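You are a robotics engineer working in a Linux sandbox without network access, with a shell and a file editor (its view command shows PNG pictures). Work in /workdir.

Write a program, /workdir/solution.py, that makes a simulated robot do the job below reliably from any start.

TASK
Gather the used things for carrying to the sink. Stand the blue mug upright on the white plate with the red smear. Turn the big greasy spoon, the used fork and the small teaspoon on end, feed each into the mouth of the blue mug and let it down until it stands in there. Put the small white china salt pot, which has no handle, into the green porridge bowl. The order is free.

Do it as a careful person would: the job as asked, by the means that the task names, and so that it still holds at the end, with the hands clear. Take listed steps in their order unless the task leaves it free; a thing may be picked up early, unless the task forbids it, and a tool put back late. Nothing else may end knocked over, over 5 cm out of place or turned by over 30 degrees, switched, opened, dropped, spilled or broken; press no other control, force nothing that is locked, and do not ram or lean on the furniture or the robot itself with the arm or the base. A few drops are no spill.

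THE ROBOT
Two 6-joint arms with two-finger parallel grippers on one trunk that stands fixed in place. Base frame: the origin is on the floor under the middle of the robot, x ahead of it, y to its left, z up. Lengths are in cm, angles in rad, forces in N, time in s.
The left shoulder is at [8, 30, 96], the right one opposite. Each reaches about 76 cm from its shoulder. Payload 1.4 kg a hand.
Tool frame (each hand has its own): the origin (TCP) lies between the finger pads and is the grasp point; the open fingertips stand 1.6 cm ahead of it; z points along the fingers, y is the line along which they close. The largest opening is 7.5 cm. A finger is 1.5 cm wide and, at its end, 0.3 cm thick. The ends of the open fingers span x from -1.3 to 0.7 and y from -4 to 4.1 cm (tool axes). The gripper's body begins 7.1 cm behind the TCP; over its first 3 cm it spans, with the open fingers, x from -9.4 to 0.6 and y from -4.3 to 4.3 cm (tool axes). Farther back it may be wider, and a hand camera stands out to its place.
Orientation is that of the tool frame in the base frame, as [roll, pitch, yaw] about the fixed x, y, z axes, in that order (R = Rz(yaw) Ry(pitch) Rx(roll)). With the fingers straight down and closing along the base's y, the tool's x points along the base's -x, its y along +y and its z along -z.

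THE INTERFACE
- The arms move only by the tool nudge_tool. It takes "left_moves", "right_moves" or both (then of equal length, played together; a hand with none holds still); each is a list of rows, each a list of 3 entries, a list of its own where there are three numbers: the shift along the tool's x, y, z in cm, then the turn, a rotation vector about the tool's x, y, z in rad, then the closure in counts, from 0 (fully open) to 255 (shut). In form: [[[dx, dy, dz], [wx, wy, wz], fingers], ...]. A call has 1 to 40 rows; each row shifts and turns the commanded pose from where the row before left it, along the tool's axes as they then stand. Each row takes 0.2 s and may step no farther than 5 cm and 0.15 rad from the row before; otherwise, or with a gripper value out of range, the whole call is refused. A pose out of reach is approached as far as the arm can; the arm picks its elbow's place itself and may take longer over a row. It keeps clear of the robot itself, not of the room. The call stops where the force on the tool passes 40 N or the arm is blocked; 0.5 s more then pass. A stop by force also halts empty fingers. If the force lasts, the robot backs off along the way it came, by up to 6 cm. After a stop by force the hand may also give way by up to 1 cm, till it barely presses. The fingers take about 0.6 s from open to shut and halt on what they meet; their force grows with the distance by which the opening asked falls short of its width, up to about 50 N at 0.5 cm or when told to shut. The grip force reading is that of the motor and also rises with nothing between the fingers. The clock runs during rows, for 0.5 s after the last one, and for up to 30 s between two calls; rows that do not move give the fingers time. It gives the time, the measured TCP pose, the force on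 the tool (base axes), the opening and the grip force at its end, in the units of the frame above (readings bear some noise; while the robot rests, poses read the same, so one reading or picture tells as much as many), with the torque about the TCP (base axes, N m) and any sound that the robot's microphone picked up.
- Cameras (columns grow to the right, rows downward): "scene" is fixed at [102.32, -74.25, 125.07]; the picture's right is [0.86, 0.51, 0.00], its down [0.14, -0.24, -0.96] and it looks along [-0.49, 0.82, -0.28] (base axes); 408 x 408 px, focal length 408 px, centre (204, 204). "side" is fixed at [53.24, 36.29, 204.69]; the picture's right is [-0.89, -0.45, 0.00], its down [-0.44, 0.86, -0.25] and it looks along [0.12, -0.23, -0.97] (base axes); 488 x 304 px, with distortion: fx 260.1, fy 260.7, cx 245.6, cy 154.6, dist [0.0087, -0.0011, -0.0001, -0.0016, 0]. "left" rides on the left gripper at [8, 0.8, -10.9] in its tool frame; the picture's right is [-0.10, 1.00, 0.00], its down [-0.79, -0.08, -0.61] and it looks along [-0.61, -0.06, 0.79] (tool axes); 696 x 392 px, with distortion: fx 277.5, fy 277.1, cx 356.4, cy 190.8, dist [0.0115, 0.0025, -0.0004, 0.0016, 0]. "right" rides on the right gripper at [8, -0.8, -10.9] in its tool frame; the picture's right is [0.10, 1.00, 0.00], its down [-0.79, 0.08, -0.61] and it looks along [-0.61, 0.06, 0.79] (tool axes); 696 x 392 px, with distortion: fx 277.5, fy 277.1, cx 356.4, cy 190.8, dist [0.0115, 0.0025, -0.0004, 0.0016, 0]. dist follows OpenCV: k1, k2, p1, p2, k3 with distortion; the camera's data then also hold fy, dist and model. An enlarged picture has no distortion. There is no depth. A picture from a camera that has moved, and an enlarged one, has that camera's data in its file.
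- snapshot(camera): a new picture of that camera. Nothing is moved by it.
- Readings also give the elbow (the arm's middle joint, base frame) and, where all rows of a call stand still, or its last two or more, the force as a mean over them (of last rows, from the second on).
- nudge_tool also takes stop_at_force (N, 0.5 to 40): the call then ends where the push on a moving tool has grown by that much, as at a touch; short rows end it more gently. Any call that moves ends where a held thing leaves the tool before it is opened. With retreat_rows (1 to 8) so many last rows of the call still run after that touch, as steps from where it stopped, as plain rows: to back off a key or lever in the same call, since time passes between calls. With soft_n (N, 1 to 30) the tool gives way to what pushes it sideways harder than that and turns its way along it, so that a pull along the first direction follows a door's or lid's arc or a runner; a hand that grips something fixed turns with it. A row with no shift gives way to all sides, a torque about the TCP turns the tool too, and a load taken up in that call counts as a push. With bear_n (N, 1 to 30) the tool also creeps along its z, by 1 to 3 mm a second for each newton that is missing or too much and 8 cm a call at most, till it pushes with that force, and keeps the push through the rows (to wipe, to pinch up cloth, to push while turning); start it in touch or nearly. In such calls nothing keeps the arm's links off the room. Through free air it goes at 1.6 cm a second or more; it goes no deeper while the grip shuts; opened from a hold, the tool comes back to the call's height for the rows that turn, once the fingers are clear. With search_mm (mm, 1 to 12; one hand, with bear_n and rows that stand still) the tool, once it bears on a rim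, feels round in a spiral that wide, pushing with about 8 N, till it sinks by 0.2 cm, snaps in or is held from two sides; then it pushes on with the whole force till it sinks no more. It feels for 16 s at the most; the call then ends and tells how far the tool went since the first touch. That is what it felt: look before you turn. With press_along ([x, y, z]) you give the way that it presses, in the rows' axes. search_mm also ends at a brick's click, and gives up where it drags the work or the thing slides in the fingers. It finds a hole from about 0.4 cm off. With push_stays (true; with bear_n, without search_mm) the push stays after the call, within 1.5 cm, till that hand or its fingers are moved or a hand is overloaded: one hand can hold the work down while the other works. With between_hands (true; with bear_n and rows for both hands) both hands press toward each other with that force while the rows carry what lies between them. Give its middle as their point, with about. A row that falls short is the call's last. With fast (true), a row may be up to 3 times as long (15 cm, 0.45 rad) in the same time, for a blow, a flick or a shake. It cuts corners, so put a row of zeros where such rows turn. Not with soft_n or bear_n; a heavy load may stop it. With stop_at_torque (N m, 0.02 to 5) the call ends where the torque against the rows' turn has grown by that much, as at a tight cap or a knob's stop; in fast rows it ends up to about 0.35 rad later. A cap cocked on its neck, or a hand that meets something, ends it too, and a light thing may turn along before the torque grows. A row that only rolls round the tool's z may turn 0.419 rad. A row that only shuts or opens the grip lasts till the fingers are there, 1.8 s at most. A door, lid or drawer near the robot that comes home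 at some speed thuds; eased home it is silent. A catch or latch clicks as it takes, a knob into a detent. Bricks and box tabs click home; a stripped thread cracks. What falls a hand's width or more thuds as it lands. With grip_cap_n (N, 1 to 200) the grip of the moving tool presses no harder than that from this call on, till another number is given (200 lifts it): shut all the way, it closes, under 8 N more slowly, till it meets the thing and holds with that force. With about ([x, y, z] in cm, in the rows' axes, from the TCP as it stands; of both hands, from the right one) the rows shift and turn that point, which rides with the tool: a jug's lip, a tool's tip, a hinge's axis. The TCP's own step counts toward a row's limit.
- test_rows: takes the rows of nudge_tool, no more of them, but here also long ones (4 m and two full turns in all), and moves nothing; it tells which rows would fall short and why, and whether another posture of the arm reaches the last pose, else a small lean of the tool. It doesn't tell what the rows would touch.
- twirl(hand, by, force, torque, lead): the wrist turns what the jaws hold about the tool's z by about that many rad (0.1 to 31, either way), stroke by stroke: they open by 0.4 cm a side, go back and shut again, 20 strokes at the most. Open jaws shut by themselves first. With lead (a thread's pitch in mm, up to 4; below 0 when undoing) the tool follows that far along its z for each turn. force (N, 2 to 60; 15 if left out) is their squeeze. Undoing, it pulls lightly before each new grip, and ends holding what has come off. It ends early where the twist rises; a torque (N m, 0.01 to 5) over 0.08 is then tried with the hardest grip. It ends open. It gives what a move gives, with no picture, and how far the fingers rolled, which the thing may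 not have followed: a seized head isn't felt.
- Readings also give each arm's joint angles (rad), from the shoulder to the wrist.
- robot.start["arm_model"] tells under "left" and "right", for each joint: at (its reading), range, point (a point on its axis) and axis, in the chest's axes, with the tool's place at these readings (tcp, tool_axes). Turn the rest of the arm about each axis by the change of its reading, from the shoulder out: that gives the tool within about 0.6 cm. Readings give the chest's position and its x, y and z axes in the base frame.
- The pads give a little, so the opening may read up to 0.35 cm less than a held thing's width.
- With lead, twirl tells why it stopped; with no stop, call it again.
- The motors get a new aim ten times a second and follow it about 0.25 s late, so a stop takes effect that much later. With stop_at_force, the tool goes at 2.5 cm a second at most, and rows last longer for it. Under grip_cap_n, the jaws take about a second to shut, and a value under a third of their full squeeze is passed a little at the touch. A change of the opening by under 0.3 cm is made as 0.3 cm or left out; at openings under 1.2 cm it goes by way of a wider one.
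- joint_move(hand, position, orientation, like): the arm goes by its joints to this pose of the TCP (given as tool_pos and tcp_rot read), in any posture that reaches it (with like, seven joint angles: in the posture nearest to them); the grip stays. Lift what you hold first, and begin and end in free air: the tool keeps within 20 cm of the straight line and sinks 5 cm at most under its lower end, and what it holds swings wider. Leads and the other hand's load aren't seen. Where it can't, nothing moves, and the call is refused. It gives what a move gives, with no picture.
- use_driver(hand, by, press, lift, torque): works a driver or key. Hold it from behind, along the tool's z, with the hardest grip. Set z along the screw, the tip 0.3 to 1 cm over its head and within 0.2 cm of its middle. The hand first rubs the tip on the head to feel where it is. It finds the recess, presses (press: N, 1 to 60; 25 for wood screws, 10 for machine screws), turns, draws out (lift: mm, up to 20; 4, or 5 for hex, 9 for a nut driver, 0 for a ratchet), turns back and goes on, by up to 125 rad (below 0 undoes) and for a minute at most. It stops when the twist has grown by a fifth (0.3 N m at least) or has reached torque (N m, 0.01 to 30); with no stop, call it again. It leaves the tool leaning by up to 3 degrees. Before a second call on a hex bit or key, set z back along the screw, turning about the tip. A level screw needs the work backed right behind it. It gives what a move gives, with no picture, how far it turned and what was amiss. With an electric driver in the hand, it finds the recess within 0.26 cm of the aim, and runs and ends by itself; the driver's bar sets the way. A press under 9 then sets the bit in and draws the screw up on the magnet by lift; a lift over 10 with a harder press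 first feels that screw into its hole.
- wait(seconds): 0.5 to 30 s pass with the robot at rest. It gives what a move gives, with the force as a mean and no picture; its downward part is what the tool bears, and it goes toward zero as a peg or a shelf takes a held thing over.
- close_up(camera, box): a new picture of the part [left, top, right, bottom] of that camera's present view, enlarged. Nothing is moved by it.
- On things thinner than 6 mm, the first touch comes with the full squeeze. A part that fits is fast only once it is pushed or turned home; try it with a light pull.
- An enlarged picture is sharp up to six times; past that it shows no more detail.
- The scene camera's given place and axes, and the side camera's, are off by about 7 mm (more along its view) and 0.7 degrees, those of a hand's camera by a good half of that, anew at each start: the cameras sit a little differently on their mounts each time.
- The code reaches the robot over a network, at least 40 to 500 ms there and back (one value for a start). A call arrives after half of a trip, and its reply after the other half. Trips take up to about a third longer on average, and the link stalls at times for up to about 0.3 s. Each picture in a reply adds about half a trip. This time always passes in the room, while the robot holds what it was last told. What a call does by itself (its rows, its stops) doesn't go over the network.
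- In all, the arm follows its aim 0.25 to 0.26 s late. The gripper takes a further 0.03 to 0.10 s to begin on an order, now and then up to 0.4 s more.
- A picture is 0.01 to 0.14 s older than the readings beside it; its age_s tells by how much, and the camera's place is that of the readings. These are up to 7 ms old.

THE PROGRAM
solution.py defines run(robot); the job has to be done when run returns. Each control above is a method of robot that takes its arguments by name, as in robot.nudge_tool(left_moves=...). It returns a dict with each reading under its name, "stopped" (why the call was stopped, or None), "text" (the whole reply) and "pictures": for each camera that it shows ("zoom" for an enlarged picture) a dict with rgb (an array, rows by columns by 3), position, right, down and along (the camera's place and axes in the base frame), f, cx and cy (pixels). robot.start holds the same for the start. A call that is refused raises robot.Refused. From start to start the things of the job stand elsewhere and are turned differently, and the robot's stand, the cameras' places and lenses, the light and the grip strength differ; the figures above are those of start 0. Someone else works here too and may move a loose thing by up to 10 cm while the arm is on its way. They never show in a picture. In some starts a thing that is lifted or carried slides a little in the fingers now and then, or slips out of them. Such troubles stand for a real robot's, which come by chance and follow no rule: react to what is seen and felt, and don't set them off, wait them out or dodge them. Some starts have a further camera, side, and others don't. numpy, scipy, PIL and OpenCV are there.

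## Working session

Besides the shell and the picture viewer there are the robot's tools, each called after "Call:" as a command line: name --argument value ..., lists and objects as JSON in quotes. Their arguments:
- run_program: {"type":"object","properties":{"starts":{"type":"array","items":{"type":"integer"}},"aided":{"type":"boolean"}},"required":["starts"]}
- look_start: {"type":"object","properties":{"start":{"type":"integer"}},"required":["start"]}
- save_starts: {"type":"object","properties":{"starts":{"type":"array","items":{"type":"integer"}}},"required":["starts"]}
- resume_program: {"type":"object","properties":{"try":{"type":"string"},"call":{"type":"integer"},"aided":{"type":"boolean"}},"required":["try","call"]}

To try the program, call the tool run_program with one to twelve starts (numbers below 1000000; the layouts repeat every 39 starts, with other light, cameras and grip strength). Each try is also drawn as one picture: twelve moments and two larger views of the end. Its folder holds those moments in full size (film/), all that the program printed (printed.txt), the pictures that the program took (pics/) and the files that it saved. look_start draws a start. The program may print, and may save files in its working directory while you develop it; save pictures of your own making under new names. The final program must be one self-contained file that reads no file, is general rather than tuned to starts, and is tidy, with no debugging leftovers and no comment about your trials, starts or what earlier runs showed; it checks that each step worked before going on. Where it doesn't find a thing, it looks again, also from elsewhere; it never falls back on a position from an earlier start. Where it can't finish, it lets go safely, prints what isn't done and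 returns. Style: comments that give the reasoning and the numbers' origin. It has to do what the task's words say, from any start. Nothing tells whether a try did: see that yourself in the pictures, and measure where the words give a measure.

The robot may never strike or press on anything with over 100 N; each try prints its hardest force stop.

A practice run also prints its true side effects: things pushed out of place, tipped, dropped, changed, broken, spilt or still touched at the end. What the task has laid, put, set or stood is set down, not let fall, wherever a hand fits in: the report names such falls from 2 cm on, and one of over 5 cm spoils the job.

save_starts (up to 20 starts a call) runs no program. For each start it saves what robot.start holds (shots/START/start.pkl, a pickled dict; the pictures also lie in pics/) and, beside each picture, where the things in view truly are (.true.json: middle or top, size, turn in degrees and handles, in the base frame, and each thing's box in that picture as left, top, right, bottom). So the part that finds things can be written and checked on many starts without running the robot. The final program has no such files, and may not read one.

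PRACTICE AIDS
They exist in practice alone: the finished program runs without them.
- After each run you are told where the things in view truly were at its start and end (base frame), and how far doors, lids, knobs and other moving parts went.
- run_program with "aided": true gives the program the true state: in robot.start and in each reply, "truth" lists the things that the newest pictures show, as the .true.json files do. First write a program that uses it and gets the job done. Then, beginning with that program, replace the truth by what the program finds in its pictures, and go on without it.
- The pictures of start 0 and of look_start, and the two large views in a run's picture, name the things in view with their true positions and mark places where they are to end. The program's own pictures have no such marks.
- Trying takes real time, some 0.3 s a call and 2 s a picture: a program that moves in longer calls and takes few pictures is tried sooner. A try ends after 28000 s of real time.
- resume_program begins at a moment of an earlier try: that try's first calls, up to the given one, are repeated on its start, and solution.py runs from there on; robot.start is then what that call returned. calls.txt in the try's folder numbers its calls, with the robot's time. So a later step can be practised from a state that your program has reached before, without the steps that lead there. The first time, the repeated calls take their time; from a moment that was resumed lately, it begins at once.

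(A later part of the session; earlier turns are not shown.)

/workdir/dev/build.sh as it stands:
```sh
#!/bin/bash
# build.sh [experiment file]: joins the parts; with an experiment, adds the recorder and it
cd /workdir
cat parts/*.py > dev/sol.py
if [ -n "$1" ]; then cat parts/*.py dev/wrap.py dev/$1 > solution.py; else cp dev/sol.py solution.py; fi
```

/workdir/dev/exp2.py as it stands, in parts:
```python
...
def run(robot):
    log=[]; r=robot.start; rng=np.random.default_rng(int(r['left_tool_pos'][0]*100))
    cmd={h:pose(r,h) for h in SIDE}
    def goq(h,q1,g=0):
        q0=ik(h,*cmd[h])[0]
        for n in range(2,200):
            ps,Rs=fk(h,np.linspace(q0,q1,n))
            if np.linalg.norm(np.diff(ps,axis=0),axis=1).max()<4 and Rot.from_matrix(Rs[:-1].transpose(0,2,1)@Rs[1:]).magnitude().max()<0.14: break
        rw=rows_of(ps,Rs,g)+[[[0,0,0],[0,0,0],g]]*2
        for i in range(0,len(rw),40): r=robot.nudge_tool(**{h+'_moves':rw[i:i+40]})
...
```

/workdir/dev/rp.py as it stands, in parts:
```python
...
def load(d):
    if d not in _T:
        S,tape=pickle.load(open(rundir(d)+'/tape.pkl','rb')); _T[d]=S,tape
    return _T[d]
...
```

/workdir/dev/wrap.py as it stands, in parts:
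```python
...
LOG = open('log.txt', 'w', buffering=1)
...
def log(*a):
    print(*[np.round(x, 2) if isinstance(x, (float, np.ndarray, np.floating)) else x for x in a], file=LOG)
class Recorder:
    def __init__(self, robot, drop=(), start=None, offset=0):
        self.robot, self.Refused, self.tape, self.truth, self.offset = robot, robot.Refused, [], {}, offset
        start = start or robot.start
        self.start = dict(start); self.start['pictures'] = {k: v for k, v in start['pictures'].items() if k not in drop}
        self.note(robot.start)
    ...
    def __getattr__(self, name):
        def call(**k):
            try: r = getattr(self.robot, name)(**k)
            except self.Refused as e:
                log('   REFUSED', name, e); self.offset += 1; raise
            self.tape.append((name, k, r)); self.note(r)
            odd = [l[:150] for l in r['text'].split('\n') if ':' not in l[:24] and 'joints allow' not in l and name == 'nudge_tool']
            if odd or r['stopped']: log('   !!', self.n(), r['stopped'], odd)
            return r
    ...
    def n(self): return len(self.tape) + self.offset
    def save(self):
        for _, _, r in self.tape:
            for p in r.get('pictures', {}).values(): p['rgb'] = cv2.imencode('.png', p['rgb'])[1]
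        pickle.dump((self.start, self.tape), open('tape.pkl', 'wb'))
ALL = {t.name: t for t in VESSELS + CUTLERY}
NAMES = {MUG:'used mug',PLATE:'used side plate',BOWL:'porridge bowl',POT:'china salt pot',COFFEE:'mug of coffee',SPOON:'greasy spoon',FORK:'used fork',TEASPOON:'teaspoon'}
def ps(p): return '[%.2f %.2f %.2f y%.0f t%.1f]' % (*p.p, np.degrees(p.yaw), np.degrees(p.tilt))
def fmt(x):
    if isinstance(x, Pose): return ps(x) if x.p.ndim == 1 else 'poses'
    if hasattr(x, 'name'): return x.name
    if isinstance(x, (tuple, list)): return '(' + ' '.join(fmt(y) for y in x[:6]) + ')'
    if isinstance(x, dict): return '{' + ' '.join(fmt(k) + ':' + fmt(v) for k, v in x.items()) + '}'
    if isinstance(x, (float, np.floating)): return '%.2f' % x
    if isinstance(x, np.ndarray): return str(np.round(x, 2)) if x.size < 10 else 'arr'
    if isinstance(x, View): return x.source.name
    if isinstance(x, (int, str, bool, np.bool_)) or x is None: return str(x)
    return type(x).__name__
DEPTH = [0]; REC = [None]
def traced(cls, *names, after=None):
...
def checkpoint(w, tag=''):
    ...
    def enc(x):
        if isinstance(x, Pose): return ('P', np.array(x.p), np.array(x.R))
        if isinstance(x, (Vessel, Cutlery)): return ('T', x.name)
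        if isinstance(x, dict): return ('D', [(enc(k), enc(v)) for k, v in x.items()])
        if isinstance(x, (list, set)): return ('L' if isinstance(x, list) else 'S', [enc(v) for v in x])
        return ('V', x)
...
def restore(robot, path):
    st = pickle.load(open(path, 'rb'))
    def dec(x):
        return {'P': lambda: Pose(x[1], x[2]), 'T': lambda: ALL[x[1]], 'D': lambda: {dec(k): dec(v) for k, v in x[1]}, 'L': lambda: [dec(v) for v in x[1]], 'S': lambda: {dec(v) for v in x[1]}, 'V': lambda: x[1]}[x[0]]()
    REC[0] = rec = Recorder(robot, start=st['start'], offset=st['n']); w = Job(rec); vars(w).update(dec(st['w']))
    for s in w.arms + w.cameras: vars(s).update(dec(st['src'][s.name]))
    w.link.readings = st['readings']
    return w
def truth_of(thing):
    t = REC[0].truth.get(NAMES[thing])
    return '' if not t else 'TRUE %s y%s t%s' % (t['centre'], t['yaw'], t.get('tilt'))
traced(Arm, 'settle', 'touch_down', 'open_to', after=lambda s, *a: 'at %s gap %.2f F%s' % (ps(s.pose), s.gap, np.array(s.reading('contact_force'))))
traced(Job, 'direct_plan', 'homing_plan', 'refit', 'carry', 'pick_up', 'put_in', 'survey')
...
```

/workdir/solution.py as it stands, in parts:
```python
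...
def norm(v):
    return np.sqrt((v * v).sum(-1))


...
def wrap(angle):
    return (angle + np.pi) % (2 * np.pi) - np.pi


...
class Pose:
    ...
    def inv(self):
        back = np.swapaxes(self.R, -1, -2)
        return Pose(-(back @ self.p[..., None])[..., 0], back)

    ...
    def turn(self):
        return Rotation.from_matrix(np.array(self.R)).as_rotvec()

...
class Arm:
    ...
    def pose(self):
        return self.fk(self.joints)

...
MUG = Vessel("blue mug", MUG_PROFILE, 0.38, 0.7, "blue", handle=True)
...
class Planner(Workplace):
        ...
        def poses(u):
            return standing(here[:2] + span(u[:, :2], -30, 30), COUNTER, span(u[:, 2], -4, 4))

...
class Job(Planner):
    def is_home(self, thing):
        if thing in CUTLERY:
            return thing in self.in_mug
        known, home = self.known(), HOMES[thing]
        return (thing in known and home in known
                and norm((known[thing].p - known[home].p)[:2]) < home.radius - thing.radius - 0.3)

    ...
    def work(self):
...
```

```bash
        for force in (3, 4) if thing is MUG else (1, 2):  # The mug weighs about 3 N.
            arm.touch_down(force, feel)
            feel = (arm.pose * arm.grasp).p[2] - goal.p[2]
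            if feel < 0.7:
                break
        if feel > short:
            arm.glide(above)
            raise Setback(f"the {thing.name} does not go down far enough")
        pose, arm.load = arm.pose * arm.grasp, None
        self.poses[thing] = standing(pose.p, goal.p[2], pose.yaw)
        self.missing.add(thing)
        arm.open_to(hold.opening)
        arm.glide(arm.pose.shifted(hold.way_out(arm.pose)), 1.0)
        self.missing.discard(thing)
        return pose

    def lay_aside(self, arm):
        thing, goal = arm.load, self.plan_rest(arm)
        above = goal.shifted(arm.hold.lift * UP)
        self.watch(arm, [arm.ik(above * arm.grasp.inv())[0]], goal(thing.hull))
        self.carry(arm, above)
        self.set_down(arm, goal, 1.5, 2.0)
        self.confirm(thing, self.glance(goal(thing.hull)))

    def put_in(self, arm):
        thing, home = arm.load, HOMES[arm.load]
        rise = (home.height - home.floor + 2.5) * UP
        cost, plan, goal = self.plan_homing(arm)
        for look in range(3):
            if cost > WORKABLE:
                return self.lay_aside(arm)
            above = goal.shifted(rise)
            scene = np.vstack([self.poses[home](home.hull), above(thing.hull)])
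            if look == 0:
                self.watch(arm, [arm.ik(pose * arm.grasp.inv())[0] for pose in (goal, above)], scene)
            self.carry(arm, above)
            arm.settle(above * arm.grasp.inv(), 0.35)
            views = self.glance(scene)
            self.confirm(home, views)
            self.measure_load(arm, views)
            cost, plan, goal = self.plan_homing(arm, plan)
            if cost < WORKABLE and norm(goal.shifted(rise)(thing.hull) - (arm.pose * arm.grasp)(thing.hull)).max() < 1.5:
                break
        else:
            raise Setback(f"the {thing.name} does not stay put in the hand")
        arm.settle(goal.shifted(rise) * arm.grasp.inv())
        if thing in VESSELS:
            self.set_down(arm, goal, 1.3, 1.5)
            self.poses[thing] = standing(self.poses[thing].p, self.poses[home].p[2] + home.floor, self.poses[thing].yaw)
            self.confirm(thing, self.glance(goal(thing.hull)))
        else:
            # The head may come to bear on the heads of the pieces that are in already.
            pose = self.set_down(arm, goal, 7.0, 3.5)
            del self.poses[thing]
            self.in_mug[thing] = at_rest(thing, self.poses[MUG].inv() * pose)
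            self.confirm(MUG, self.glance(np.vstack([self.poses[MUG](MUG.hull), goal(thing.hull)])))

    def bring(self, thing):
        """One try at bringing a thing home, or at least nearer to that."""
        for each in (HOMES[thing], thing):
            if each in self.missing:
                self.seek(each)
        if not self.is_home(thing):
            arm = next((arm for arm in self.arms if arm.load is thing), None)
            if arm is None:
                arm, hold, tool = self.plan_grasp(thing)
                self.pick_up(arm, thing, hold, tool)
            self.put_in(arm)

    def recover(self):
        """After a setback: notes a load that has slipped out."""
        for arm in self.arms:
            if arm.load:
                arm.open_to(0)
                if arm.gap < arm.hold.widths[0]:
                    self.poses[arm.load] = standing((arm.pose * arm.grasp).p)
                    self.missing.add(arm.load)
                    arm.load = None

    def attempt(self, step, *arguments):
        try:
            step(*arguments)
            return True
        except Setback as setback:
            print(f"Setback: {setback}.")
            return False

    def work(self):
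        tries = dict.fromkeys(HOMES, TRIES)
        while todo := [thing for thing in HOMES if tries[thing] and not self.is_home(thing)]:
            thing = next((arm.load for arm in self.arms if arm.load), todo[0])
            tries[thing] -= 1
            if not self.attempt(self.bring, thing):
                self.attempt(self.recover)
            if not tries[thing] and any(arm.load for arm in self.arms):
                break
        for arm in self.arms:
            if arm.load:
                self.attempt(self.lay_aside, arm)
            self.attempt(self.withdraw, arm)


def run(robot):
    job = Job(robot)
    if job.attempt(job.survey) or job.attempt(job.survey):
        job.work()
    for thing, home in HOMES.items():
        if not job.is_home(thing):
            print(f"Not done: the {thing.name} has not been put {'on' if home is PLATE else 'into'} the {home.name}.")
E
./build.sh; cd /workdir/dev; cat > t_plan.py <<'E'
from t_start import *
import sys
def world(s):
    S=start(s); T=truth(s); w=Job(Fake(S)); r=dict(S); w.link.readings=r
    for a in w.arms:
        P=a.read_fk(PARKED); r[a.name+'_tool_pos']=P.p; r[a.name+'_tcp_rot']=Rotation.from_matrix(np.array(P.R)).as_euler('xyz')
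    for th in VESSELS+CUTLERY:
        p=true_pose(th,T)
        if p is not None: w.poses[th]=standing(p.p,90,p.yaw); w.missing.discard(th)
    return w
if __name__=='__main__':
  for s in ([int(x) for x in sys.argv[2:]] or starts()[int(sys.argv[1])::2]):
    w=world(s); o='%2d '%s; t=time.time()
    for th in HOMES:
        if th not in w.poses or HOMES[th] not in w.poses: o+='   ?   |'; continue
        try:
            arm,hold,tool=w.plan_grasp(th); pc=0
            arm.load,arm.hold,arm.grasp=th,hold,tool.inv()*w.poses.pop(th)
            c,u,goal=w.plan_homing(arm); arm.load=None
            o+=' %s%s %4.1f t%2.0f |'%(arm.name[0],hold.__name__[0],min(c,99),np.degrees(np.pi-tool.tilt))
            if th in CUTLERY and c<9: w.in_mug[th]=at_rest(th,w.poses[MUG].inv()*goal)
        except Setback as e: o+='     none     |'; w.poses.pop(th,0)
        if th is MUG: w.poses[MUG]=standing(w.poses[PLATE].p,90.9,goal.yaw)
    print(o,'%.0fs'%(time.time()-t),flush=True)
E
export OMP_NUM_THREADS=1; (python3 t_plan.py 0 > o0.txt 2>&1 &  python3 t_plan.py 1 > o1.txt 2>&1; wait); sort -n o0.txt o1.txt
```

```text
 0  lB  2.8 t63 |     none     | lH  0.8 t10 | lH  1.0 t31 | rH 99.0 t33 | 18s
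 1  lB  1.0 t65 | rR  0.6 t54 | lH  1.2 t24 | rH  2.0 t18 | rH  1.5 t17 | 23s
 2  lB  1.1 t63 | rR  0.7 t48 | lH  0.9 t10 | rH  0.8 t 9 | rH  1.7 t16 | 22s
 3  lB  1.2 t66 |     none     | lH  1.0 t22 | rH  1.0 t13 | rH  1.0 t11 | 17s
 4  lB  1.2 t66 | rR  0.8 t42 | lH  0.7 t 4 | rH  0.7 t 9 | rH  0.8 t 9 | 24s
 5  lB  0.9 t60 | rR  0.7 t67 | lH  0.9 t20 | rH  1.0 t15 | rH  0.8 t 4 | 21s
 6  lB  0.9 t63 | rR  0.7 t53 | lH  3.5 t21 | rH  0.7 t 4 | rH  1.0 t15 | 21s
 7  lB  0.8 t55 | rR  1.1 t67 | lH  0.7 t 5 | rH  1.1 t 4 | rH  1.1 t 6 | 21s
 8  lB  1.1 t64 | rR  0.6 t53 | rH  1.1 t30 | rH  0.8 t14 | rH  0.9 t 7 | 20s
 9  lB  0.8 t49 | rR  0.7 t48 | lH  1.0 t11 | rH  0.8 t 7 | rH  2.8 t22 | 21s
10  lB  1.0 t65 | rR  0.7 t52 | lH  0.7 t 9 | rH  0.8 t 4 | rH 36.4 t13 | 21s
11  lB  1.2 t66 | rR  0.8 t54 | lH  0.7 t11 | rH 99.0 t37 | rH  0.9 t12 | 21s
12  lB  0.9 t57 | lR  0.6 t61 | lH  0.8 t 4 | lH  1.1 t21 | lH 99.0 t34 | 18s
13  lB  0.9 t63 | rR  0.7 t61 | lH  0.9 t14 | rH  0.9 t 5 | rH 99.0 t22 | 23s
14  lB  0.9 t55 | rR  0.6 t55 | lH  0.7 t 4 | rH  0.8 t 3 | rH  2.1 t18 | 27s
16  lB  0.9 t64 | rR  0.6 t54 | lH  0.7 t 5 | rH  0.8 t 8 | rH  0.9 t 8 | 24s
17  lB  1.0 t65 | rR  0.6 t65 | lH  0.8 t13 | rH  0.9 t10 | rH 98.5 t19 | 20s
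18  lB  1.2 t67 | rR  0.9 t56 | lH  0.8 t 8 | rH  2.4 t38 | lH  1.3 t33 | 24s
20  lB  0.9 t54 | rR  0.6 t54 | lH  2.9 t21 | rH  0.7 t 2 | rH  1.2 t17 | 27s
21  lB  1.1 t63 | rR  0.7 t58 | lH  0.9 t13 | rH  0.8 t 9 | rH 23.3 t24 | 24s
22  rB  1.8 t67 | rR  0.6 t47 | rH  0.9 t10 | rH  0.9 t 9 | rH  0.8 t 5 | 21s
23  lB  0.8 t55 | rR  0.6 t53 | lH  0.8 t 9 | rH  0.8 t 8 | rH  2.5 t20 | 22s
24  lB  0.9 t60 | rR  0.7 t53 | lH  0.8 t 9 | rH  0.8 t 4 | rH  1.0 t15 | 22s
25  lB  1.0 t59 | rR  0.7 t53 | lH  1.8 t20 | rH  0.8 t13 | rH  1.0 t 3 | 23s
26  lB  0.9 t53 | rR  0.7 t50 | lH  0.9 t20 | rH  0.8 t13 | rH  0.8 t 9 | 25s
27  rB  1.1 t66 | rR  0.6 t58 | rH  0.8 t 2 | rH  1.1 t10 | rH  0.8 t20 | 22s
28  lB  0.9 t62 | rR  0.7 t48 | lH  0.7 t 7 | rH  0.8 t 6 | rH  0.8 t 8 | 21s
29  lB  0.9 t64 | rR  0.7 t51 | lH  3.1 t17 | rH  0.7 t 5 | rH  2.6 t19 | 25s
30  lB  1.0 t64 |     none     | lH  0.9 t11 | rH  0.9 t 5 | rH  0.9 t19 | 21s
31  lB  0.9 t52 | rR  0.7 t58 | lH  0.6 t20 | rH  0.8 t 7 | rH  0.9 t 6 | 24s
32  lB  2.0 t66 | rR  0.7 t53 | lH  1.3 t26 | rH  0.8 t11 | rH  1.0 t 5 | 25s
33  lB  1.5 t66 | rR  0.7 t59 | lH  0.9 t20 | rH  0.9 t 3 | rH  1.0 t 9 | 21s
34  lB  0.9 t49 | rR  0.6 t48 | lH  0.9 t11 | rH  0.8 t 3 | rH  1.1 t25 | 25s
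35  lB  1.0 t64 | rR  0.6 t59 | lH  2.8 t17 | rH  0.7 t 1 | rH  0.9 t25 | 23s
36  lB  2.7 t63 | rR  0.7 t69 | lH  1.5 t19 | rH  0.9 t25 | rH 99.0 t20 | 23s
37  lB  1.0 t63 | rR  0.9 t60 | lH  1.0 t25 | lH  2.6 t27 | rH  0.9 t 9 | 24s
38  rB 78.2 t56 | rR  0.6 t45 | rH  0.9 t22 | rH  1.0 t 9 | rH  0.8 t 3 | 23sbash: git: command not found
bash: git: command not found
```

```bash
cd /workdir; df -h . | tail -1; du -sh runs; mkdir -p bak; cp -r parts bak/parts_a; python3 - <<'E'
s=open('dev/wrap.py').read()
s=s[:s.index("traced(Arm, 'settle'")]
s=s.replace("self.start = dict(start);","self.start = dict(start, offset=offset);")
s=s.replace("log('   REFUSED', name, e); self.offset += 1; raise","log('   REFUSED', name, e); self.tape.append((name, k, {})); raise")
s=s.replace("        if isinstance(x, (Vessel, Cutlery)): return ('T', x.name)\n","        if isinstance(x, (Vessel, Cutlery)): return ('T', x.name)\n        if isinstance(x, type): return ('C', x.__name__)\n")
s=s.replace("'T': lambda: ALL[x[1]],","'T': lambda: ALL[x[1]], 'C': lambda: globals()[x[1]],")
s=s.replace("    if hasattr(x, 'name'): return x.name\n","    if hasattr(x, 'name'): return x.name\n    if isinstance(x, type): return x.__name__\n")
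s=s.replace("    if isinstance(x, View): return x.source.name\n","    if isinstance(x, View): return x.source.name[:2]\n")
s+='''traced(Arm, 'touch_down', after=lambda s, *a: 'at %s gap %.2f' % (ps(s.pose), s.gap))
traced(Arm, 'settle', after=lambda s, goal, *a: 'off %s %.1f' % ((s.pose.p - goal.p).round(2), np.degrees(norm((s.pose.inv() * goal).turn()))))
traced(Job, 'plan_grasp', 'plan_rest', 'pick_up', 'put_in', 'lay_aside', 'seek', 'watch', 'withdraw', 'recover')
traced(Job, 'plan_homing')
traced(Job, 'survey', after=lambda s: fmt(s.poses) + ' missing ' + fmt(list(s.missing)))
traced(Job, 'set_down', after=lambda s, arm, *a: 'gap %.2f' % arm.gap)
LAST = [0]
def _presence(shape, pose, views, f=presence):
    LAST[0] = r = f(shape, pose, views)
    if not QUIET[0]: log('  ' * DEPTH[0] + 'presence', shape.name, ps(pose), r, ' '.join('%s:%.2f' % (v.source.name[:2], f(shape, pose, [v])) for v in views) if len(views) < 5 else '', truth_of(shape))
    return r
presence = _presence; QUIET = [0]
traced(Job, 'measure_load', after=lambda s, arm, v: 'grasp p%s r%s gap %.2f' % (arm.grasp.p.round(2), np.degrees(arm.grasp.turn()).round(), arm.gap))
def _bring(self, thing, f=Job.bring):
    checkpoint(self, thing.name); f(self, thing)
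    log('BROUGHT', thing.name, self.is_home(thing), 't', self.link.readings['t'], truth_of(thing), *[(t.name, ps(self.poses[MUG] * p), truth_of(t)) for t, p in self.in_mug.items()])
Job.bring = _bring
_print = print
def print(*a, **k):
    _print(*a, **k)
    if not k: _print('PRINT', *a, file=LOG)
_run = run
def run(robot):
    t0 = time.time()
    try:
        if RESUME: restore(robot, RESUME).work()
        else:
            REC[0] = Recorder(robot, drop=DROP); _run(REC[0])
    except Exception:
        log(traceback.format_exc()); _print('CRASH')
    log('END', REC[0].n(), 'calls', time.time() - t0, 's real', time.process_time(), 's cpu'); REC[0].save()
RESUME, DROP = None, ()
'''
open('dev/wrap.py','w').write(s)
E
echo > dev/exp7.py; dev/build.sh exp7.py; python3 -c "import ast;ast.parse(open('solution.py').read())"
```

```text
/dev/vda        252G  2.0G   80G   3% /
467M	runs
```

Call:
run_program --starts '[26,4]' --aided true

```text
start 26: the program ran to its end; ended at 416 s after 225 calls; force stops 0; side effects: none; picture: runs/011_start26/film.png
truly, at the start (base frame, cm): used mug middle [65.7, -16.5, 94.7], turned -30.0 degrees; used side plate middle [48.2, 4.0, 91.0], turned -4.0 degrees; greasy spoon middle [49.2, -20.0, 90.9], turned -120.0 degrees; mug dirty top [64.1, -15.6, 90.7], turned -30.0 degrees; teaspoon middle [37.1, -26.4, 90.7], turned -66.0 degrees; used fork middle [50.1, 18.7, 91.1], turned -178.0 degrees; china salt pot middle [41.0, 29.5, 93.7], turned -103.0 degrees; porridge bowl middle [62.9, 36.9, 93.4], turned -16.0 degrees; top drawer middle [57.5, -36.6, 77.4], slid to 0.0 (shut 0.0, open 42.0); dish brush middle [62.2, -50.0, 92.0], turned -86.0 degrees; second drawer middle [57.4, -36.6, 60.9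], slid to 0.0 (shut 0.0, open 42.0)
truly, at the end (base frame, cm): used mug middle [50.0, 4.8, 95.4], turned -3.0 degrees; used side plate middle [48.2, 4.0, 91.0], turned -4.0 degrees; greasy spoon middle [51.0, 5.7, 99.2], turned -174.0 degrees; mug dirty top [48.3, 4.9, 91.3], turned -3.0 degrees; teaspoon middle [49.1, 5.7, 97.8], turned -174.0 degrees; used fork middle [50.9, 4.8, 99.4], turned 179.0 degrees; china salt pot middle [62.8, 36.7, 94.5], turned -82.0 degrees; porridge bowl middle [62.9, 36.9, 93.4], turned -16.0 degrees
truly, parts that move: top drawer slides from 0 (shut) to 420 (open) mm: 0 at the start, 0 to 0 on the way, 0 at the end; second drawer slides from 0 (shut) to 420 (open) mm: 0 at the start, 0 to 0 on the way, 0 at the end; dial turns from 0 (shut) to 355 (open) degrees: 0 at the start, 0 to 0 on the way, 0 at the end; blender speed dial turns from 0 (shut) to 120 (open) degrees: 0 at the start, 0 to 0 on the way, 0 at the end; kitchen scale tare button slides from 0 (shut) to 2 (open) mm: -0 at the start, -0 to -0 on the way, -0 at the end; kettle switch turns from 0 (shut) to 14 (open) degrees: 0 at the start, 0 to 0 on the way, 0 at the end; kettle lid turns from 0 (shut) to 82 (open) degrees: -0 at the start, -0 to -0 on the way, -0 at the end

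start 4: the program ran to its end; ended at 435 s after 254 calls; force stops 0; side effects: none; picture: runs/011_start4/film.png
truly, at the start (base frame, cm): used mug middle [61.4, -27.5, 94.7], turned -47.0 degrees; used side plate middle [52.0, 0.0, 91.0], turned -90.0 degrees; greasy spoon middle [47.0, -17.0, 90.9], turned -90.0 degrees; mug dirty top [60.2, -26.2, 90.7], turned -47.0 degrees; teaspoon middle [41.0, -21.8, 90.7], turned -87.0 degrees; used fork middle [41.3, 22.9, 91.1], turned 164.0 degrees; china salt pot middle [43.6, 40.1, 93.7], turned 126.0 degrees; porridge bowl middle [73.9, 28.4, 93.4], turned -3.0 degrees; top drawer middle [57.5, -41.6, 77.4], slid to 0.0 (shut 0.0, open 42.0); mug of coffee middle [69.0, 11.5, 94.7], turned -120.0 degrees; second drawer middle [57.4, -41.6, 60.9], slid to 0.0 (shut 0.0, open 42.0); right crockery cupboard door middle [37.7, 6.5, 49.0], turned to 0.0 degrees (shut 0.0, open 90.0); kitchen scale tare button middle [64.7, 52.1, 91.9], slid to -0.0 (shut 0.0, open 0.2)
truly, at the end (base frame, cm): used mug middle [58.6, 2.8, 95.4], turned 6.0 degrees; used side plate middle [55.6, 0.5, 91.0], turned -63.0 degrees; greasy spoon middle [59.2, 1.4, 99.1], turned 160.0 degrees; mug dirty top [56.8, 2.6, 91.3], turned 6.0 degrees; teaspoon middle [57.7, 3.0, 97.5], turned -174.0 degrees; used fork middle [59.4, 1.9, 99.5], turned 175.0 degrees; china salt pot middle [74.8, 28.1, 94.5], turned 147.0 degrees; porridge bowl middle [73.9, 28.4, 93.4], turned -3.0 degrees
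truly, parts that move: top drawer slides from 0 (shut) to 420 (open) mm: 0 at the start, 0 to 0 on the way, 0 at the end; second drawer slides from 0 (shut) to 420 (open) mm: 0 at the start, 0 to 0 on the way, 0 at the end; right crockery cupboard door turns from 0 (shut) to 90 (open) degrees: 0 at the start, 0 to 0 on the way, 0 at the end; kitchen scale tare button slides from 0 (shut) to 2 (open) mm: -0 at the start, -0 to -0 on the way, -0 at the end; blender speed dial turns from 0 (shut) to 120 (open) degrees: 0 at the start, 0 to 0 on the way, 0 at the end; dial turns from 0 (shut) to 355 (open) degrees: 0 at the start, 0 to 0 on the way, 0 at the end; kettle switch turns from 0 (shut) to 14 (open) degrees: 0 at the start, 0 to 0 on the way, 0 at the end; kettle lid turns from 0 (shut) to 82 (open) degrees: -0 at the start, -0 to -0 on the way, -0 at the end
Setback: the blue mug is not where it was.
```

```bash
cd /workdir; ls runs | tail -4; cut -c1-230 runs/011_start4/log.txt | grep -v '^ *[0-9-]* settle' | head -130
```

```text
009_start26
010_start26
011_start26
011_start4
  presence plate [53.52 3.54 90.00 y0 t0.0] 0.16 sc:0.16 si:0.01 TRUE [52.0, 0.0, 91.0] y-90.0 t0
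  presence plate [51.51 -0.02 90.00 y0 t0.0] 0.78  TRUE [52.0, 0.0, 91.0] y-90.0 t0
  presence blue mug [59.76 -26.06 90.00 y-44 t0.0] 0.6  TRUE [61.4, -27.5, 94.7] y-47.0 t0
  presence green bowl [73.69 28.48 90.00 y0 t0.0] 0.58  TRUE [73.9, 28.4, 93.4] y-3.0 t0
  presence salt pot [43.25 40.28 90.00 y0 t0.0] 0.66  TRUE [43.6, 40.1, 93.7] y126.0 t0
  presence yellow mug [69.65 13.19 90.00 y-120 t0.0] 0.55  TRUE [69.0, 11.5, 94.7] y-120.0 t0
  presence teaspoon [40.61 -21.68 90.00 y-87 t0.0] 0.62  TRUE [41.0, -21.8, 90.7] y-87.0 t0
  presence fork [41.10 22.96 90.00 y164 t0.0] 0.53  TRUE [41.3, 22.9, 91.1] y164.0 t0
  presence big spoon [46.55 -16.91 90.00 y-90 t0.0] 0.53  TRUE [47.0, -17.0, 90.9] y-90.0 t0
0-41 survey() {plate:[51.51 -0.02 90.00 y0 t0.0] blue mug:[59.76 -26.06 90.00 y-44 t0.0] green bowl:[73.69 28.48 90.00 y0 t0.0] salt pot:[43.25 40.28 90.00 y0 t0.0] yellow mug:[69.65 13.19 90.00 y-120 t0.0] teaspoon:[40.61 -21.68 
CHECKPOINT 41 salt pot
41-41 plan_grasp(salt pot) -> (left BellyHold [42.46 40.61 96.29 y157 t114.4]) 
  41-42 watch(left ([-0.67 -0.19  2.23  0.25  0.65 -0.63]) arr) 
  presence salt pot [42.51 40.68 90.00 y0 t0.0] 0.29 sc:0.00 si:0.00 le:0.29 ri:0.00 TRUE [43.6, 40.1, 93.7] y126.0 t0
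    presence salt pot [42.41 40.71 93.25 y1 t3.6] 0.27 sc:0.30 si:0.00 le:0.26 ri:0.00 TRUE [43.5, 40.2, 96.6] y126.0 t1
  58-58 measure_load(left (sc si le ri)) grasp p[ 5.25 -0.03  3.29] r[ -23. -109.   15.] gap 6.30
41-58 pick_up(left salt pot BellyHold [42.46 40.61 96.29 y157 t114.4]) 
  58-58 plan_homing(left) -> (1.19 [0.47 0.49 0.48 0.57 0.54] [73.62 28.47 91.21 y18 t2.1]) 
  58-59 watch(left ([ 0.01  0.83  1.08  0.03  1.5  -0.01] [ 0.01  0.86  0.7   0.38  1.49 -0.01]) arr) 
  presence green bowl [73.88 28.43 90.00 y0 t0.0] 0.45 sc:0.31 si:0.52 le:0.65 ri:0.00 TRUE [73.9, 28.4, 93.4] y-3.0 t0
    presence salt pot [73.62 28.44 99.49 y16 t4.1] 0.3 sc:0.32 si:0.39 le:0.27 ri:0.00 TRUE [74.4, 27.9, 103.0] y143.0 t0
  65-65 measure_load(left (sc si le ri)) grasp p[5.28 0.04 3.35] r[ -19. -108.   15.] gap 6.30
  65-65 plan_homing(left [0.47 0.49 0.48 0.57 0.54]) -> (1.29 [0.47 0.49 0.48 0.57 0.54] [73.80 28.41 91.21 y18 t2.1]) 
    80-81 touch_down(1 1.30) at [73.02 28.77 97.38 y-178 t110.3] gap 6.30
  72-83 set_down(left [73.80 28.41 91.21 y18 t2.1] 1.30 1.50) -> [74.31 28.59 91.26 y19 t1.1] gap 7.50
  presence salt pot [74.55 28.47 91.10 y19 t0.0] 0.37 sc:0.43 si:0.43 le:0.31 ri:0.00 TRUE [74.8, 28.1, 94.5] y147.0 t0
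58-87 put_in(left) 
BROUGHT salt pot True t 175.1 TRUE [74.8, 28.1, 94.5] y147.0 t0
CHECKPOINT 87 blue mug
87-87 plan_grasp(blue mug) -> (right RimHold [58.07 -23.10 98.67 y-148 t137.0]) 
  87-88 watch(right ([ 0.05  0.6   0.98  0.89  1.21 -0.36]) arr) 
  presence blue mug [60.01 -26.00 90.00 y-52 t0.0] 0.36 sc:0.31 si:0.53 le:0.00 ri:0.34 TRUE [61.4, -27.5, 94.7] y-47.0 t0
    presence blue mug [59.94 -25.86 93.67 y-50 t2.8] 0.53 sc:0.39 si:0.64 le:0.00 ri:0.56 TRUE [61.8, -27.2, 98.2] y-40.0 t2
  104-104 measure_load(right (sc si le ri)) grasp p[ 5.98 -3.4   6.31] r[  94. -106.  -36.] gap 0.72
87-104 pick_up(right blue mug RimHold [58.07 -23.10 98.67 y-148 t137.0]) 
  104-104 plan_homing(right) -> (0.70 [0.5  0.51 0.52 0.49 0.43] [51.52 -0.00 90.91 y-30 t0.2]) 
  104-105 watch(right ([ 0.59  0.53  1.24  0.63  1.36 -0.21] [ 0.59  0.55  1.06  0.78  1.36 -0.21]) arr) 
  presence plate [51.83 -0.01 90.00 y0 t0.0] 0.49 sc:0.44 si:0.58 le:0.00 ri:0.48 TRUE [52.0, 0.0, 91.0] y-90.0 t0
    presence blue mug [51.51 -0.02 94.47 y-31 t0.6] 0.44 sc:0.53 si:0.55 le:0.00 ri:0.37 TRUE [53.5, -0.7, 99.1] y-21.0 t1
  111-111 measure_load(right (sc si le ri)) grasp p[ 5.98 -3.42  6.33] r[  94. -105.  -36.] gap 0.72
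  111-111 plan_homing(right [0.5  0.51 0.52 0.49 0.43]) -> (0.70 [0.5  0.51 0.52 0.49 0.43] [51.84 0.01 90.91 y-30 t0.2]) 
    122-123 touch_down(3 1.30) at [49.05 2.39 99.44 y-125 t134.1] gap 0.72
  115-125 set_down(right [51.84 0.01 90.91 y-30 t0.2] 1.30 1.50) -> [52.30 0.36 90.90 y-30 t1.1] gap 3.22
  presence blue mug [52.17 0.36 90.90 y-20 t0.0] 0.42 sc:0.37 si:0.46 le:0.00 ri:0.43 TRUE [54.3, -0.2, 95.4] y-20.0 t0
104-129 put_in(right) 
BROUGHT blue mug True t 226.1 TRUE [54.3, -0.2, 95.4] y-20.0 t0
CHECKPOINT 129 fork
129-129 plan_grasp(fork) -> (left HandleHold [43.54 22.25 91.68 y164 t178.2]) 
  129-130 watch(left ([ 0.21  0.6   1.11  1.37  1.56 -0.06]) arr) 
  presence fork [40.75 23.29 90.00 y164 t0.0] 0.52 sc:0.50 si:0.00 le:0.65 ri:0.41 TRUE [41.3, 22.9, 91.1] y164.0 t0
  138-139 touch_down(2 1.20) at [43.26 22.69 91.66 y165 t177.7] gap 0.80
    presence fork [40.86 22.99 93.38 y164 t9.5] 0.49 sc:0.32 si:0.00 le:0.50 ri:0.59 TRUE [41.4, 23.0, 95.1] y165.0 t1
  145-145 measure_load(left (sc si le ri)) grasp p[ 2.49 -0.28  2.24] r[-171.   -1.    1.] gap 0.80
129-145 pick_up(left fork HandleHold [43.54 22.25 91.68 y164 t178.2]) 
  145-145 plan_homing(left) -> (0.66 [0.84 0.46 0.52 0.32 0.29] [54.14 -0.62 101.08 y-177 t88.6]) 
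  145-146 watch(left ([ 0.28  0.51  1.68 -0.59  0.61  0.18] [ 0.28  0.43  1.35 -0.17  0.61  0.18]) arr) 
  presence blue mug [51.78 0.20 90.90 y-16 t0.0] 0.37 sc:0.37 si:0.17 le:0.00 ri:0.35 TRUE [54.3, -0.2, 95.4] y-20.0 t0
    presence fork [54.30 -0.35 113.12 y179 t87.4] 0.45 sc:0.40 si:0.45 le:0.48 ri:0.45 TRUE [54.2, 1.0, 112.8] y176.0 t85
  151-151 measure_load(left (sc si le ri)) grasp p[ 1.86 -0.2   2.07] r[-171.    2.    3.] gap 0.80
  151-151 plan_homing(left [0.84 0.46 0.52 0.32 0.29]) -> (0.76 [0.84 0.46 0.52 0.32 0.29] [53.75 -0.78 101.08 y-177 t88.6]) 
    155-156 touch_down(1 7.00) at [53.65 1.27 103.24 y-168 t91.1] gap 0.80
  153-158 set_down(left [53.75 -0.78 101.08 y-177 t88.6] 7.00 3.50) -> [53.82 -0.82 101.39 y-176 t88.8] gap 2.80
  presence blue mug [51.81 0.21 90.90 y-16 t0.0] 0.26 sc:0.18 si:0.38 le:0.16 ri:0.35 TRUE [54.3, -0.2, 95.4] y-20.0 t0
145-162 put_in(left) 
BROUGHT fork True t 279.0 TRUE [54.6, -1.3, 99.4] y141.0 t60 ('fork', '[54.93 -1.73 100.82 y165 t82.1]', 'TRUE [54.6, -1.3, 99.4] y141.0 t60')
CHECKPOINT 162 big spoon
162-162 plan_grasp(big spoon) -> (right HandleHold [46.44 -14.70 91.80 y-89 t171.7]) 
  162-163 watch(right ([ 0.41  0.6   1.1   1.32  1.5  -1.13]) arr) 
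  presence big spoon [46.63 -16.85 90.00 y-89 t0.0] 0.5 sc:0.32 si:0.20 le:0.37 ri:0.62 TRUE [47.0, -17.0, 90.9] y-90.0 t0
  171-172 touch_down(2 1.20) at [46.30 -14.66 91.60 y-89 t171.6] gap 0.84
    presence big spoon [46.36 -17.40 94.26 y-91 t10.3] 0.53 sc:0.40 si:0.00 le:0.58 ri:0.46 TRUE [46.9, -17.1, 95.2] y-90.0 t1
  179-179 measure_load(right (sc si le ri)) grasp p[2.79 0.2  1.45] r[164.   3. -11.] gap 0.84
162-179 pick_up(right big spoon HandleHold [46.44 -14.70 91.80 y-89 t171.7]) 
  179-179 plan_homing(right) -> (0.81 [0.5  0.47 0.46 0.27 0.1 ] [53.62 0.09 100.62 y176 t78.9]) 
  179-180 watch(right ([ 0.84  0.58  1.55 -0.39  2.72  0.12] [0.84 0.53 1.17 0.03 2.71 0.12]) arr) 
  presence blue mug [53.90 1.93 90.90 y24 t0.0] 0.11 sc:0.07 si:0.21 le:0.06 ri:0.00 TRUE [58.6, 2.8, 95.4] y6.0 t0
179 put_in(right) SETBACK the blue mug is not where it was
PRINT Setback: the blue mug is not where it was.
186-187 recover() 
CHECKPOINT 187 big spoon
  187-188 withdraw(left) 
  presence blue mug [56.46 2.79 90.90 y4 t0.0] 0.51  TRUE [58.6, 2.8, 95.4] y6.0 t0
187-197 seek(blue mug) 
  197-197 plan_homing(right) -> (0.73 [0.44 0.46 0.46 0.3  0.07] [58.34 2.90 100.59 y179 t78.6]) 
  197-198 watch(right ([ 0.75  0.62  1.49 -0.42  2.34  0.1 ] [0.74 0.58 1.1  0.01 2.34 0.1 ]) arr) 
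  presence blue mug [56.39 2.78 90.90 y4 t0.0] 0.48 sc:0.44 si:0.62 le:0.43 ri:0.00 TRUE [58.6, 2.8, 95.4] y6.0 t0
    presence big spoon [58.30 3.20 112.00 y178 t79.3] 0.36 sc:0.18 si:0.35 le:0.32 ri:0.54 TRUE [57.7, 3.1, 112.4] y-178.0 t80
  203-203 measure_load(right (sc si le ri)) grasp p[2.73 0.42 1.49] r[158.   3. -10.] gap 0.84
  203-203 plan_homing(right [0.44 0.46 0.46 0.3  0.07]) -> (0.78 [0.44 0.46 0.46 0.3  0.07] [58.27 2.88 100.59 y179 t78.6]) 
    207-208 touch_down(1 7.00) at [56.88 2.82 104.30 y-167 t92.8] gap 0.84
    208-209 touch_down(2 0.91) at [56.92 2.83 104.04 y166 t91.8] gap 0.84
  205-211 set_down(right [58.27 2.88 100.59 y179 t78.6] 7.00 3.50) -> [58.38 3.05 101.27 y165 t81.6] gap 2.84
  presence blue mug [56.43 2.92 90.90 y0 t0.0] 0.32 sc:0.39 si:0.50 le:0.40 ri:0.23 TRUE [58.6, 2.8, 95.4] y6.0 t0
197-215 put_in(right) 
BROUGHT big spoon True t 367.3 TRUE [58.9, 2.5, 99.5] y173.0 t59 ('fork', '[59.96 1.92 100.82 y-179 t82.1]', 'TRUE [59.4, 1.9, 99.5] y174.0 t62') ('big spoon', '[60.01 2.88 100.62 y167 t71.7]', 'TRUE [58.9, 2.5, 99.5] y173.0 t59')
CHECKPOINT 215 teaspoon
215-215 plan_grasp(teaspoon) -> (right HandleHold [40.41 -18.15 91.70 y-87 t178.0]) 
  215-216 watch(right ([ 0.44  0.45  1.35  1.37  1.58 -1.15]) arr) 
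  presence teaspoon [40.63 -22.08 90.00 y-87 t0.0] 0.7 sc:0.56 si:0.00 le:0.00 ri:0.76 TRUE [41.0, -21.8, 90.7] y-87.0 t0
  224-225 touch_down(2 1.20) at [40.37 -18.67 91.45 y-87 t177.6] gap 0.68
    presence teaspoon [40.55 -21.78 93.59 y-88 t8.0] 0.63 sc:0.31 si:0.00 le:0.00 ri:0.71 TRUE [41.1, -21.6, 94.8] y-87.0 t1
  231-231 measure_load(right (sc si le ri)) grasp p[3.18 0.06 2.1 ] r[173.   1.   9.] gap 0.68
215-231 pick_up(right teaspoon HandleHold [40.41 -18.15 91.70 y-87 t178.0]) 
  231-231 plan_homing(right) -> (0.88 [0.33 0.56 0.5  0.37 0.85] [56.97 2.74 98.21 y-177 t77.6]) 
  231-232 watch(right ([ 0.64  0.51  1.5  -0.08  1.91  0.2 ] [0.64 0.53 1.02 0.39 1.91 0.2 ]) arr) 
  presence blue mug [56.43 2.89 90.90 y0 t0.0] 0.41 sc:0.41 si:0.56 le:0.32 ri:0.00 TRUE [58.6, 2.8, 95.4] y6.0 t0
    presence teaspoon [56.62 2.72 109.45 y-169 t75.5] 0.35 sc:0.37 si:0.18 le:0.35 ri:0.50 TRUE [56.5, 2.3, 109.7] y-169.0 t73
  238-238 measure_load(right (sc si le ri)) grasp p[3.27 0.12 1.83] r[177.  -1.   7.] gap 0.68
  238-238 plan_homing(right [0.33 0.56 0.5  0.37 0.85]) -> (0.99 [0.33 0.56 0.5  0.37 0.85] [56.97 2.71 98.21 y-177 t77.6]) 
    243-244 touch_down(1 7.00) at [56.27 2.25 102.66 y-178 t105.1] gap 0.68
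    244-245 touch_down(2 0.83) at [56.32 2.36 102.19 y-180 t104.3] gap 0.68
  241-247 set_down(right [56.97 2.71 98.21 y-177 t77.6] 7.00 3.50) -> [57.09 3.08 98.59 y176 t80.2] gap 2.78
  presence blue mug [56.45 2.94 90.90 y0 t0.0] 0.36 sc:0.34 si:0.45 le:0.30 ri:0.36 TRUE [58.6, 2.8, 95.4] y6.0 t0
231-251 put_in(right) 
BROUGHT teaspoon True t 424.2 TRUE [57.7, 3.0, 97.5] y-174.0 t57 ('fork', '[59.99 1.94 100.82 y-179 t82.1]', 'TRUE [59.4, 1.9, 99.5] y175.0 t62') ('big spoon', '[60.03 2.91 100.62 y167 t71.7]', 'TRUE [59.2, 1.4, 99.1] y160.0 t56')
251-252 withdraw(left) 
252-254 withdraw(right) 
END 254 calls 893.01 s real 81.86 s cpu
```

View /workdir/runs/011_start4/film.png

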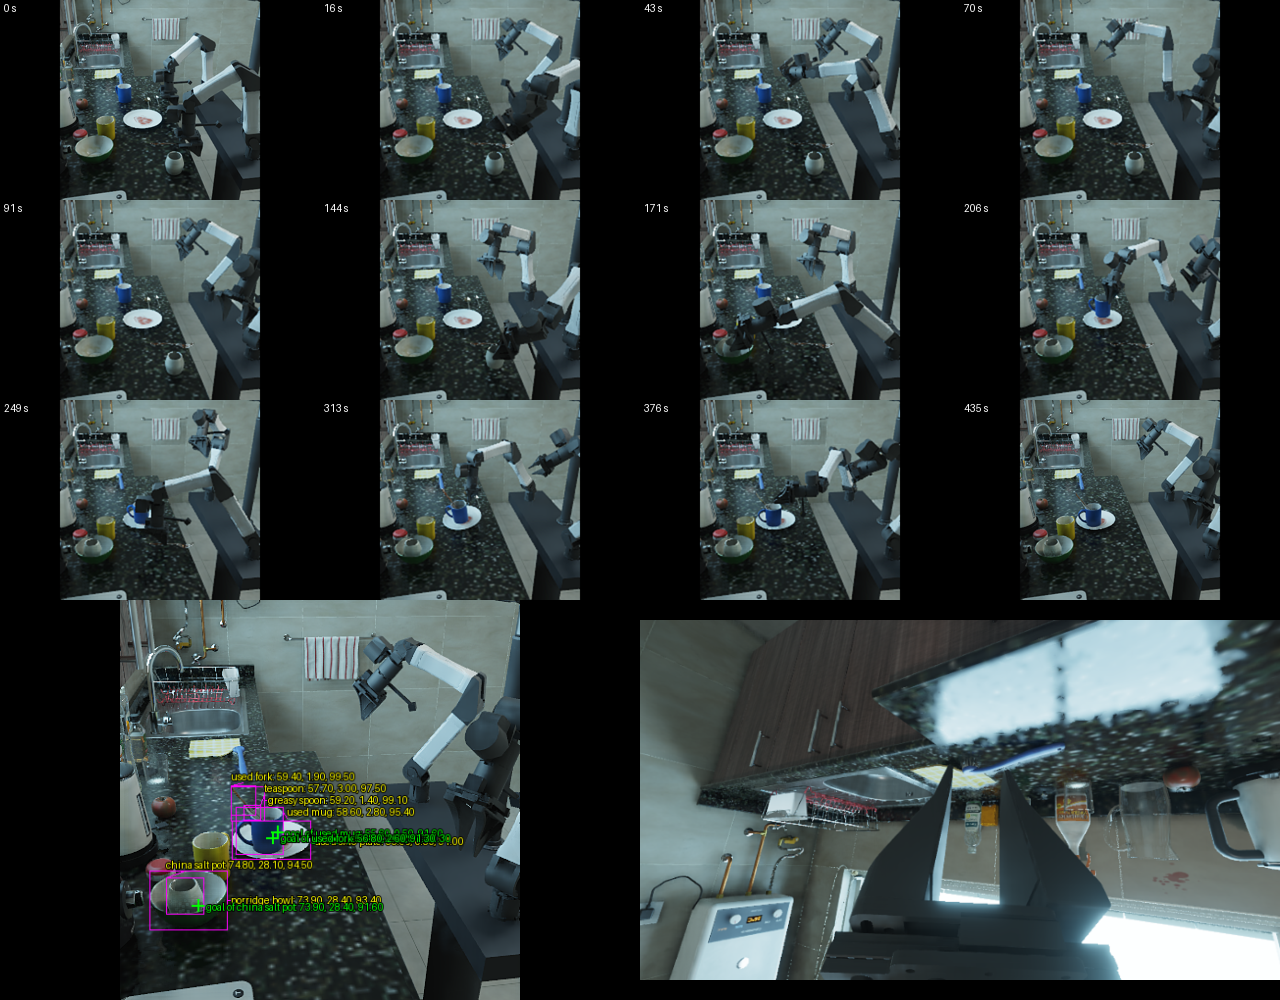

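```bash
cd /workdir/dev; tail -1 ../runs/011_start26/log.txt; cat > moved.py <<'E'
"""when things truly moved, and how near the arms' read poses were"""
from rp import *
d=sys.argv[1]; S,tape=load(d); last={}; lo,hi=(int(x) for x in sys.argv[2:4]) if len(sys.argv)>3 else (0,9999)
for i,(name,k,r) in enumerate(tape):
    n=i+1+S.get('offset',0)
    for t in r.get('truth') or []:
        if 'centre' not in t or t['name'] not in NAMES.values() and 'brush' not in t['name']: continue
        o=last.get(t['name'])
        if o and lo<=n<=hi and (norm(np.subtract(o['centre'],t['centre']))>0.5): print(n,name,[x for x in k if x!='box'],t['name'],o['centre'],o['yaw'],'->',t['centre'],t['yaw'],t['tilt'],'L',r.get('left_tool_pos'),'R',r.get('right_tool_pos'))
        last[t['name']]=t
E
python3 moved.py 011_start4 160 187; grep settle ../runs/011_start4/log.txt | awk '{print $1,$(NF-4),$(NF-3),$(NF-2),$(NF-1),$NF}' | tr '\n' ';'
```

```text
END 225 calls 825.95 s real 76.2 s cpu
173 nudge_tool ['right_moves'] greasy spoon [46.9, -17.0, 90.9] -90.0 -> [46.4, -17.3, 93.4] -90.0 4 L [19.79, 6.88, 113.23] R [46.15, -15.18, 94.04]
174 nudge_tool ['right_moves'] used mug [54.4, -0.1, 95.5] -20.0 -> [54.9, 0.3, 95.8] -20.0 7 L [19.79, 6.88, 113.24] R [46.47, -15.1, 95.3]
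174 nudge_tool ['right_moves'] greasy spoon [46.4, -17.3, 93.4] -90.0 -> [46.7, -17.2, 94.6] -90.0 2 L [19.79, 6.88, 113.24] R [46.47, -15.1, 95.3]
174 nudge_tool ['right_moves'] used fork [54.9, -1.1, 99.5] 144.0 -> [55.6, -0.5, 99.8] 153.0 59 L [19.79, 6.88, 113.24] R [46.47, -15.1, 95.3]
175 nudge_tool ['right_moves'] greasy spoon [46.7, -17.2, 94.6] -90.0 -> [46.9, -17.1, 95.2] -90.0 1 L [19.79, 6.88, 113.24] R [46.68, -14.98, 95.95]
175 nudge_tool ['right_moves'] used fork [55.6, -0.5, 99.8] 153.0 -> [56.1, -0.1, 99.9] 158.0 59 L [19.79, 6.88, 113.24] R [46.68, -14.98, 95.95]
181 nudge_tool ['right_moves'] used mug [55.2, 0.5, 95.9] -20.0 -> [58.6, 2.8, 95.4] 6.0 0 L [20.86, 10.29, 121.3] R [53.36, 0.06, 116.73]
181 nudge_tool ['right_moves'] used side plate [52.3, 0.2, 91.9] -89.0 -> [55.6, 0.5, 91.0] -63.0 0 L [20.86, 10.29, 121.3] R [53.36, 0.06, 116.73]
181 nudge_tool ['right_moves'] greasy spoon [47.0, -17.1, 95.3] -90.0 -> [53.3, 0.0, 114.4] 171.0 83 L [20.86, 10.29, 121.3] R [53.36, 0.06, 116.73]
181 nudge_tool ['right_moves'] used fork [56.1, -0.1, 99.9] 158.0 -> [59.4, 1.9, 99.5] 174.0 61 L [20.86, 10.29, 121.3] R [53.36, 0.06, 116.73]
182 nudge_tool ['right_moves'] greasy spoon [53.3, 0.0, 114.4] 171.0 -> [53.2, 0.2, 112.3] -177.0 80 L [20.86, 10.29, 121.3] R [53.38, 0.29, 114.62]
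48-49 off [-0.07 0.07 -0.27] 0.1;50-51 off [0.04 0.02 0.07] 0.3;53-54 [-0.05 0.03 0.1 ] 0.2;60-61 off [-0.02 -0.09 0.14] 0.4;65-72 off [-0.06 0.07 0.37] 0.2;73-80 off [-0.02 0.09 0.29] 0.4;94-95 off [-0.04 -0.05 -0.18] 0.3;96-97 [ 0.05 -0.04 0.02] 0.4;99-100 off [-0.09 0.07 -0.09] 0.4;106-107 off [-0.02 0.02 -0.02] 0.2;111-115 [ 0.05 -0. -0.06] 0.2;116-122 off [-0.04 -0.06 -0.18] 0.4;136-137 [ 0.11 -0.12 -0.28] 0.6;138-138 off [-0.13 0.03 0.01] 0.6;140-141 off [0.07 0.03 0.01] 0.4;147-147 off [0. 0.05 0.16] 0.4;151-153 off [-0.04 0. -0.19] 0.7;154-155 off [-0.06 0. 0.03] 0.2;169-170 [ 0.19 0.09 -0.08] 0.6;171-171 off [-0.07 -0.09 0.01] 0.3;173-175 off [-0.16 -0.11 0.19] 0.4;181-182 [-0.05 -0.02 -0.1 ] 0.5;199-199 off [-0.12 0.08 0.04] 0.4;203-205 off [-0.03 0.14 0.07] 0.4;206-207 [ 0.01 -0.04 -0.01] 0.2;222-223 [ 0.06 -0.04 0.19] 0.4;224-224 [ 0.09 -0.1 -0.04] 0.4;226-227 [ 0.01 0.02 -0.11] 0.3;233-234 off [-0.05 0.01 -0.06] 0.2;238-241 off [-0.08 -0.03 0.15] 0.2;242-243 [ 0. -0.02 -0.06] 0.1;
```

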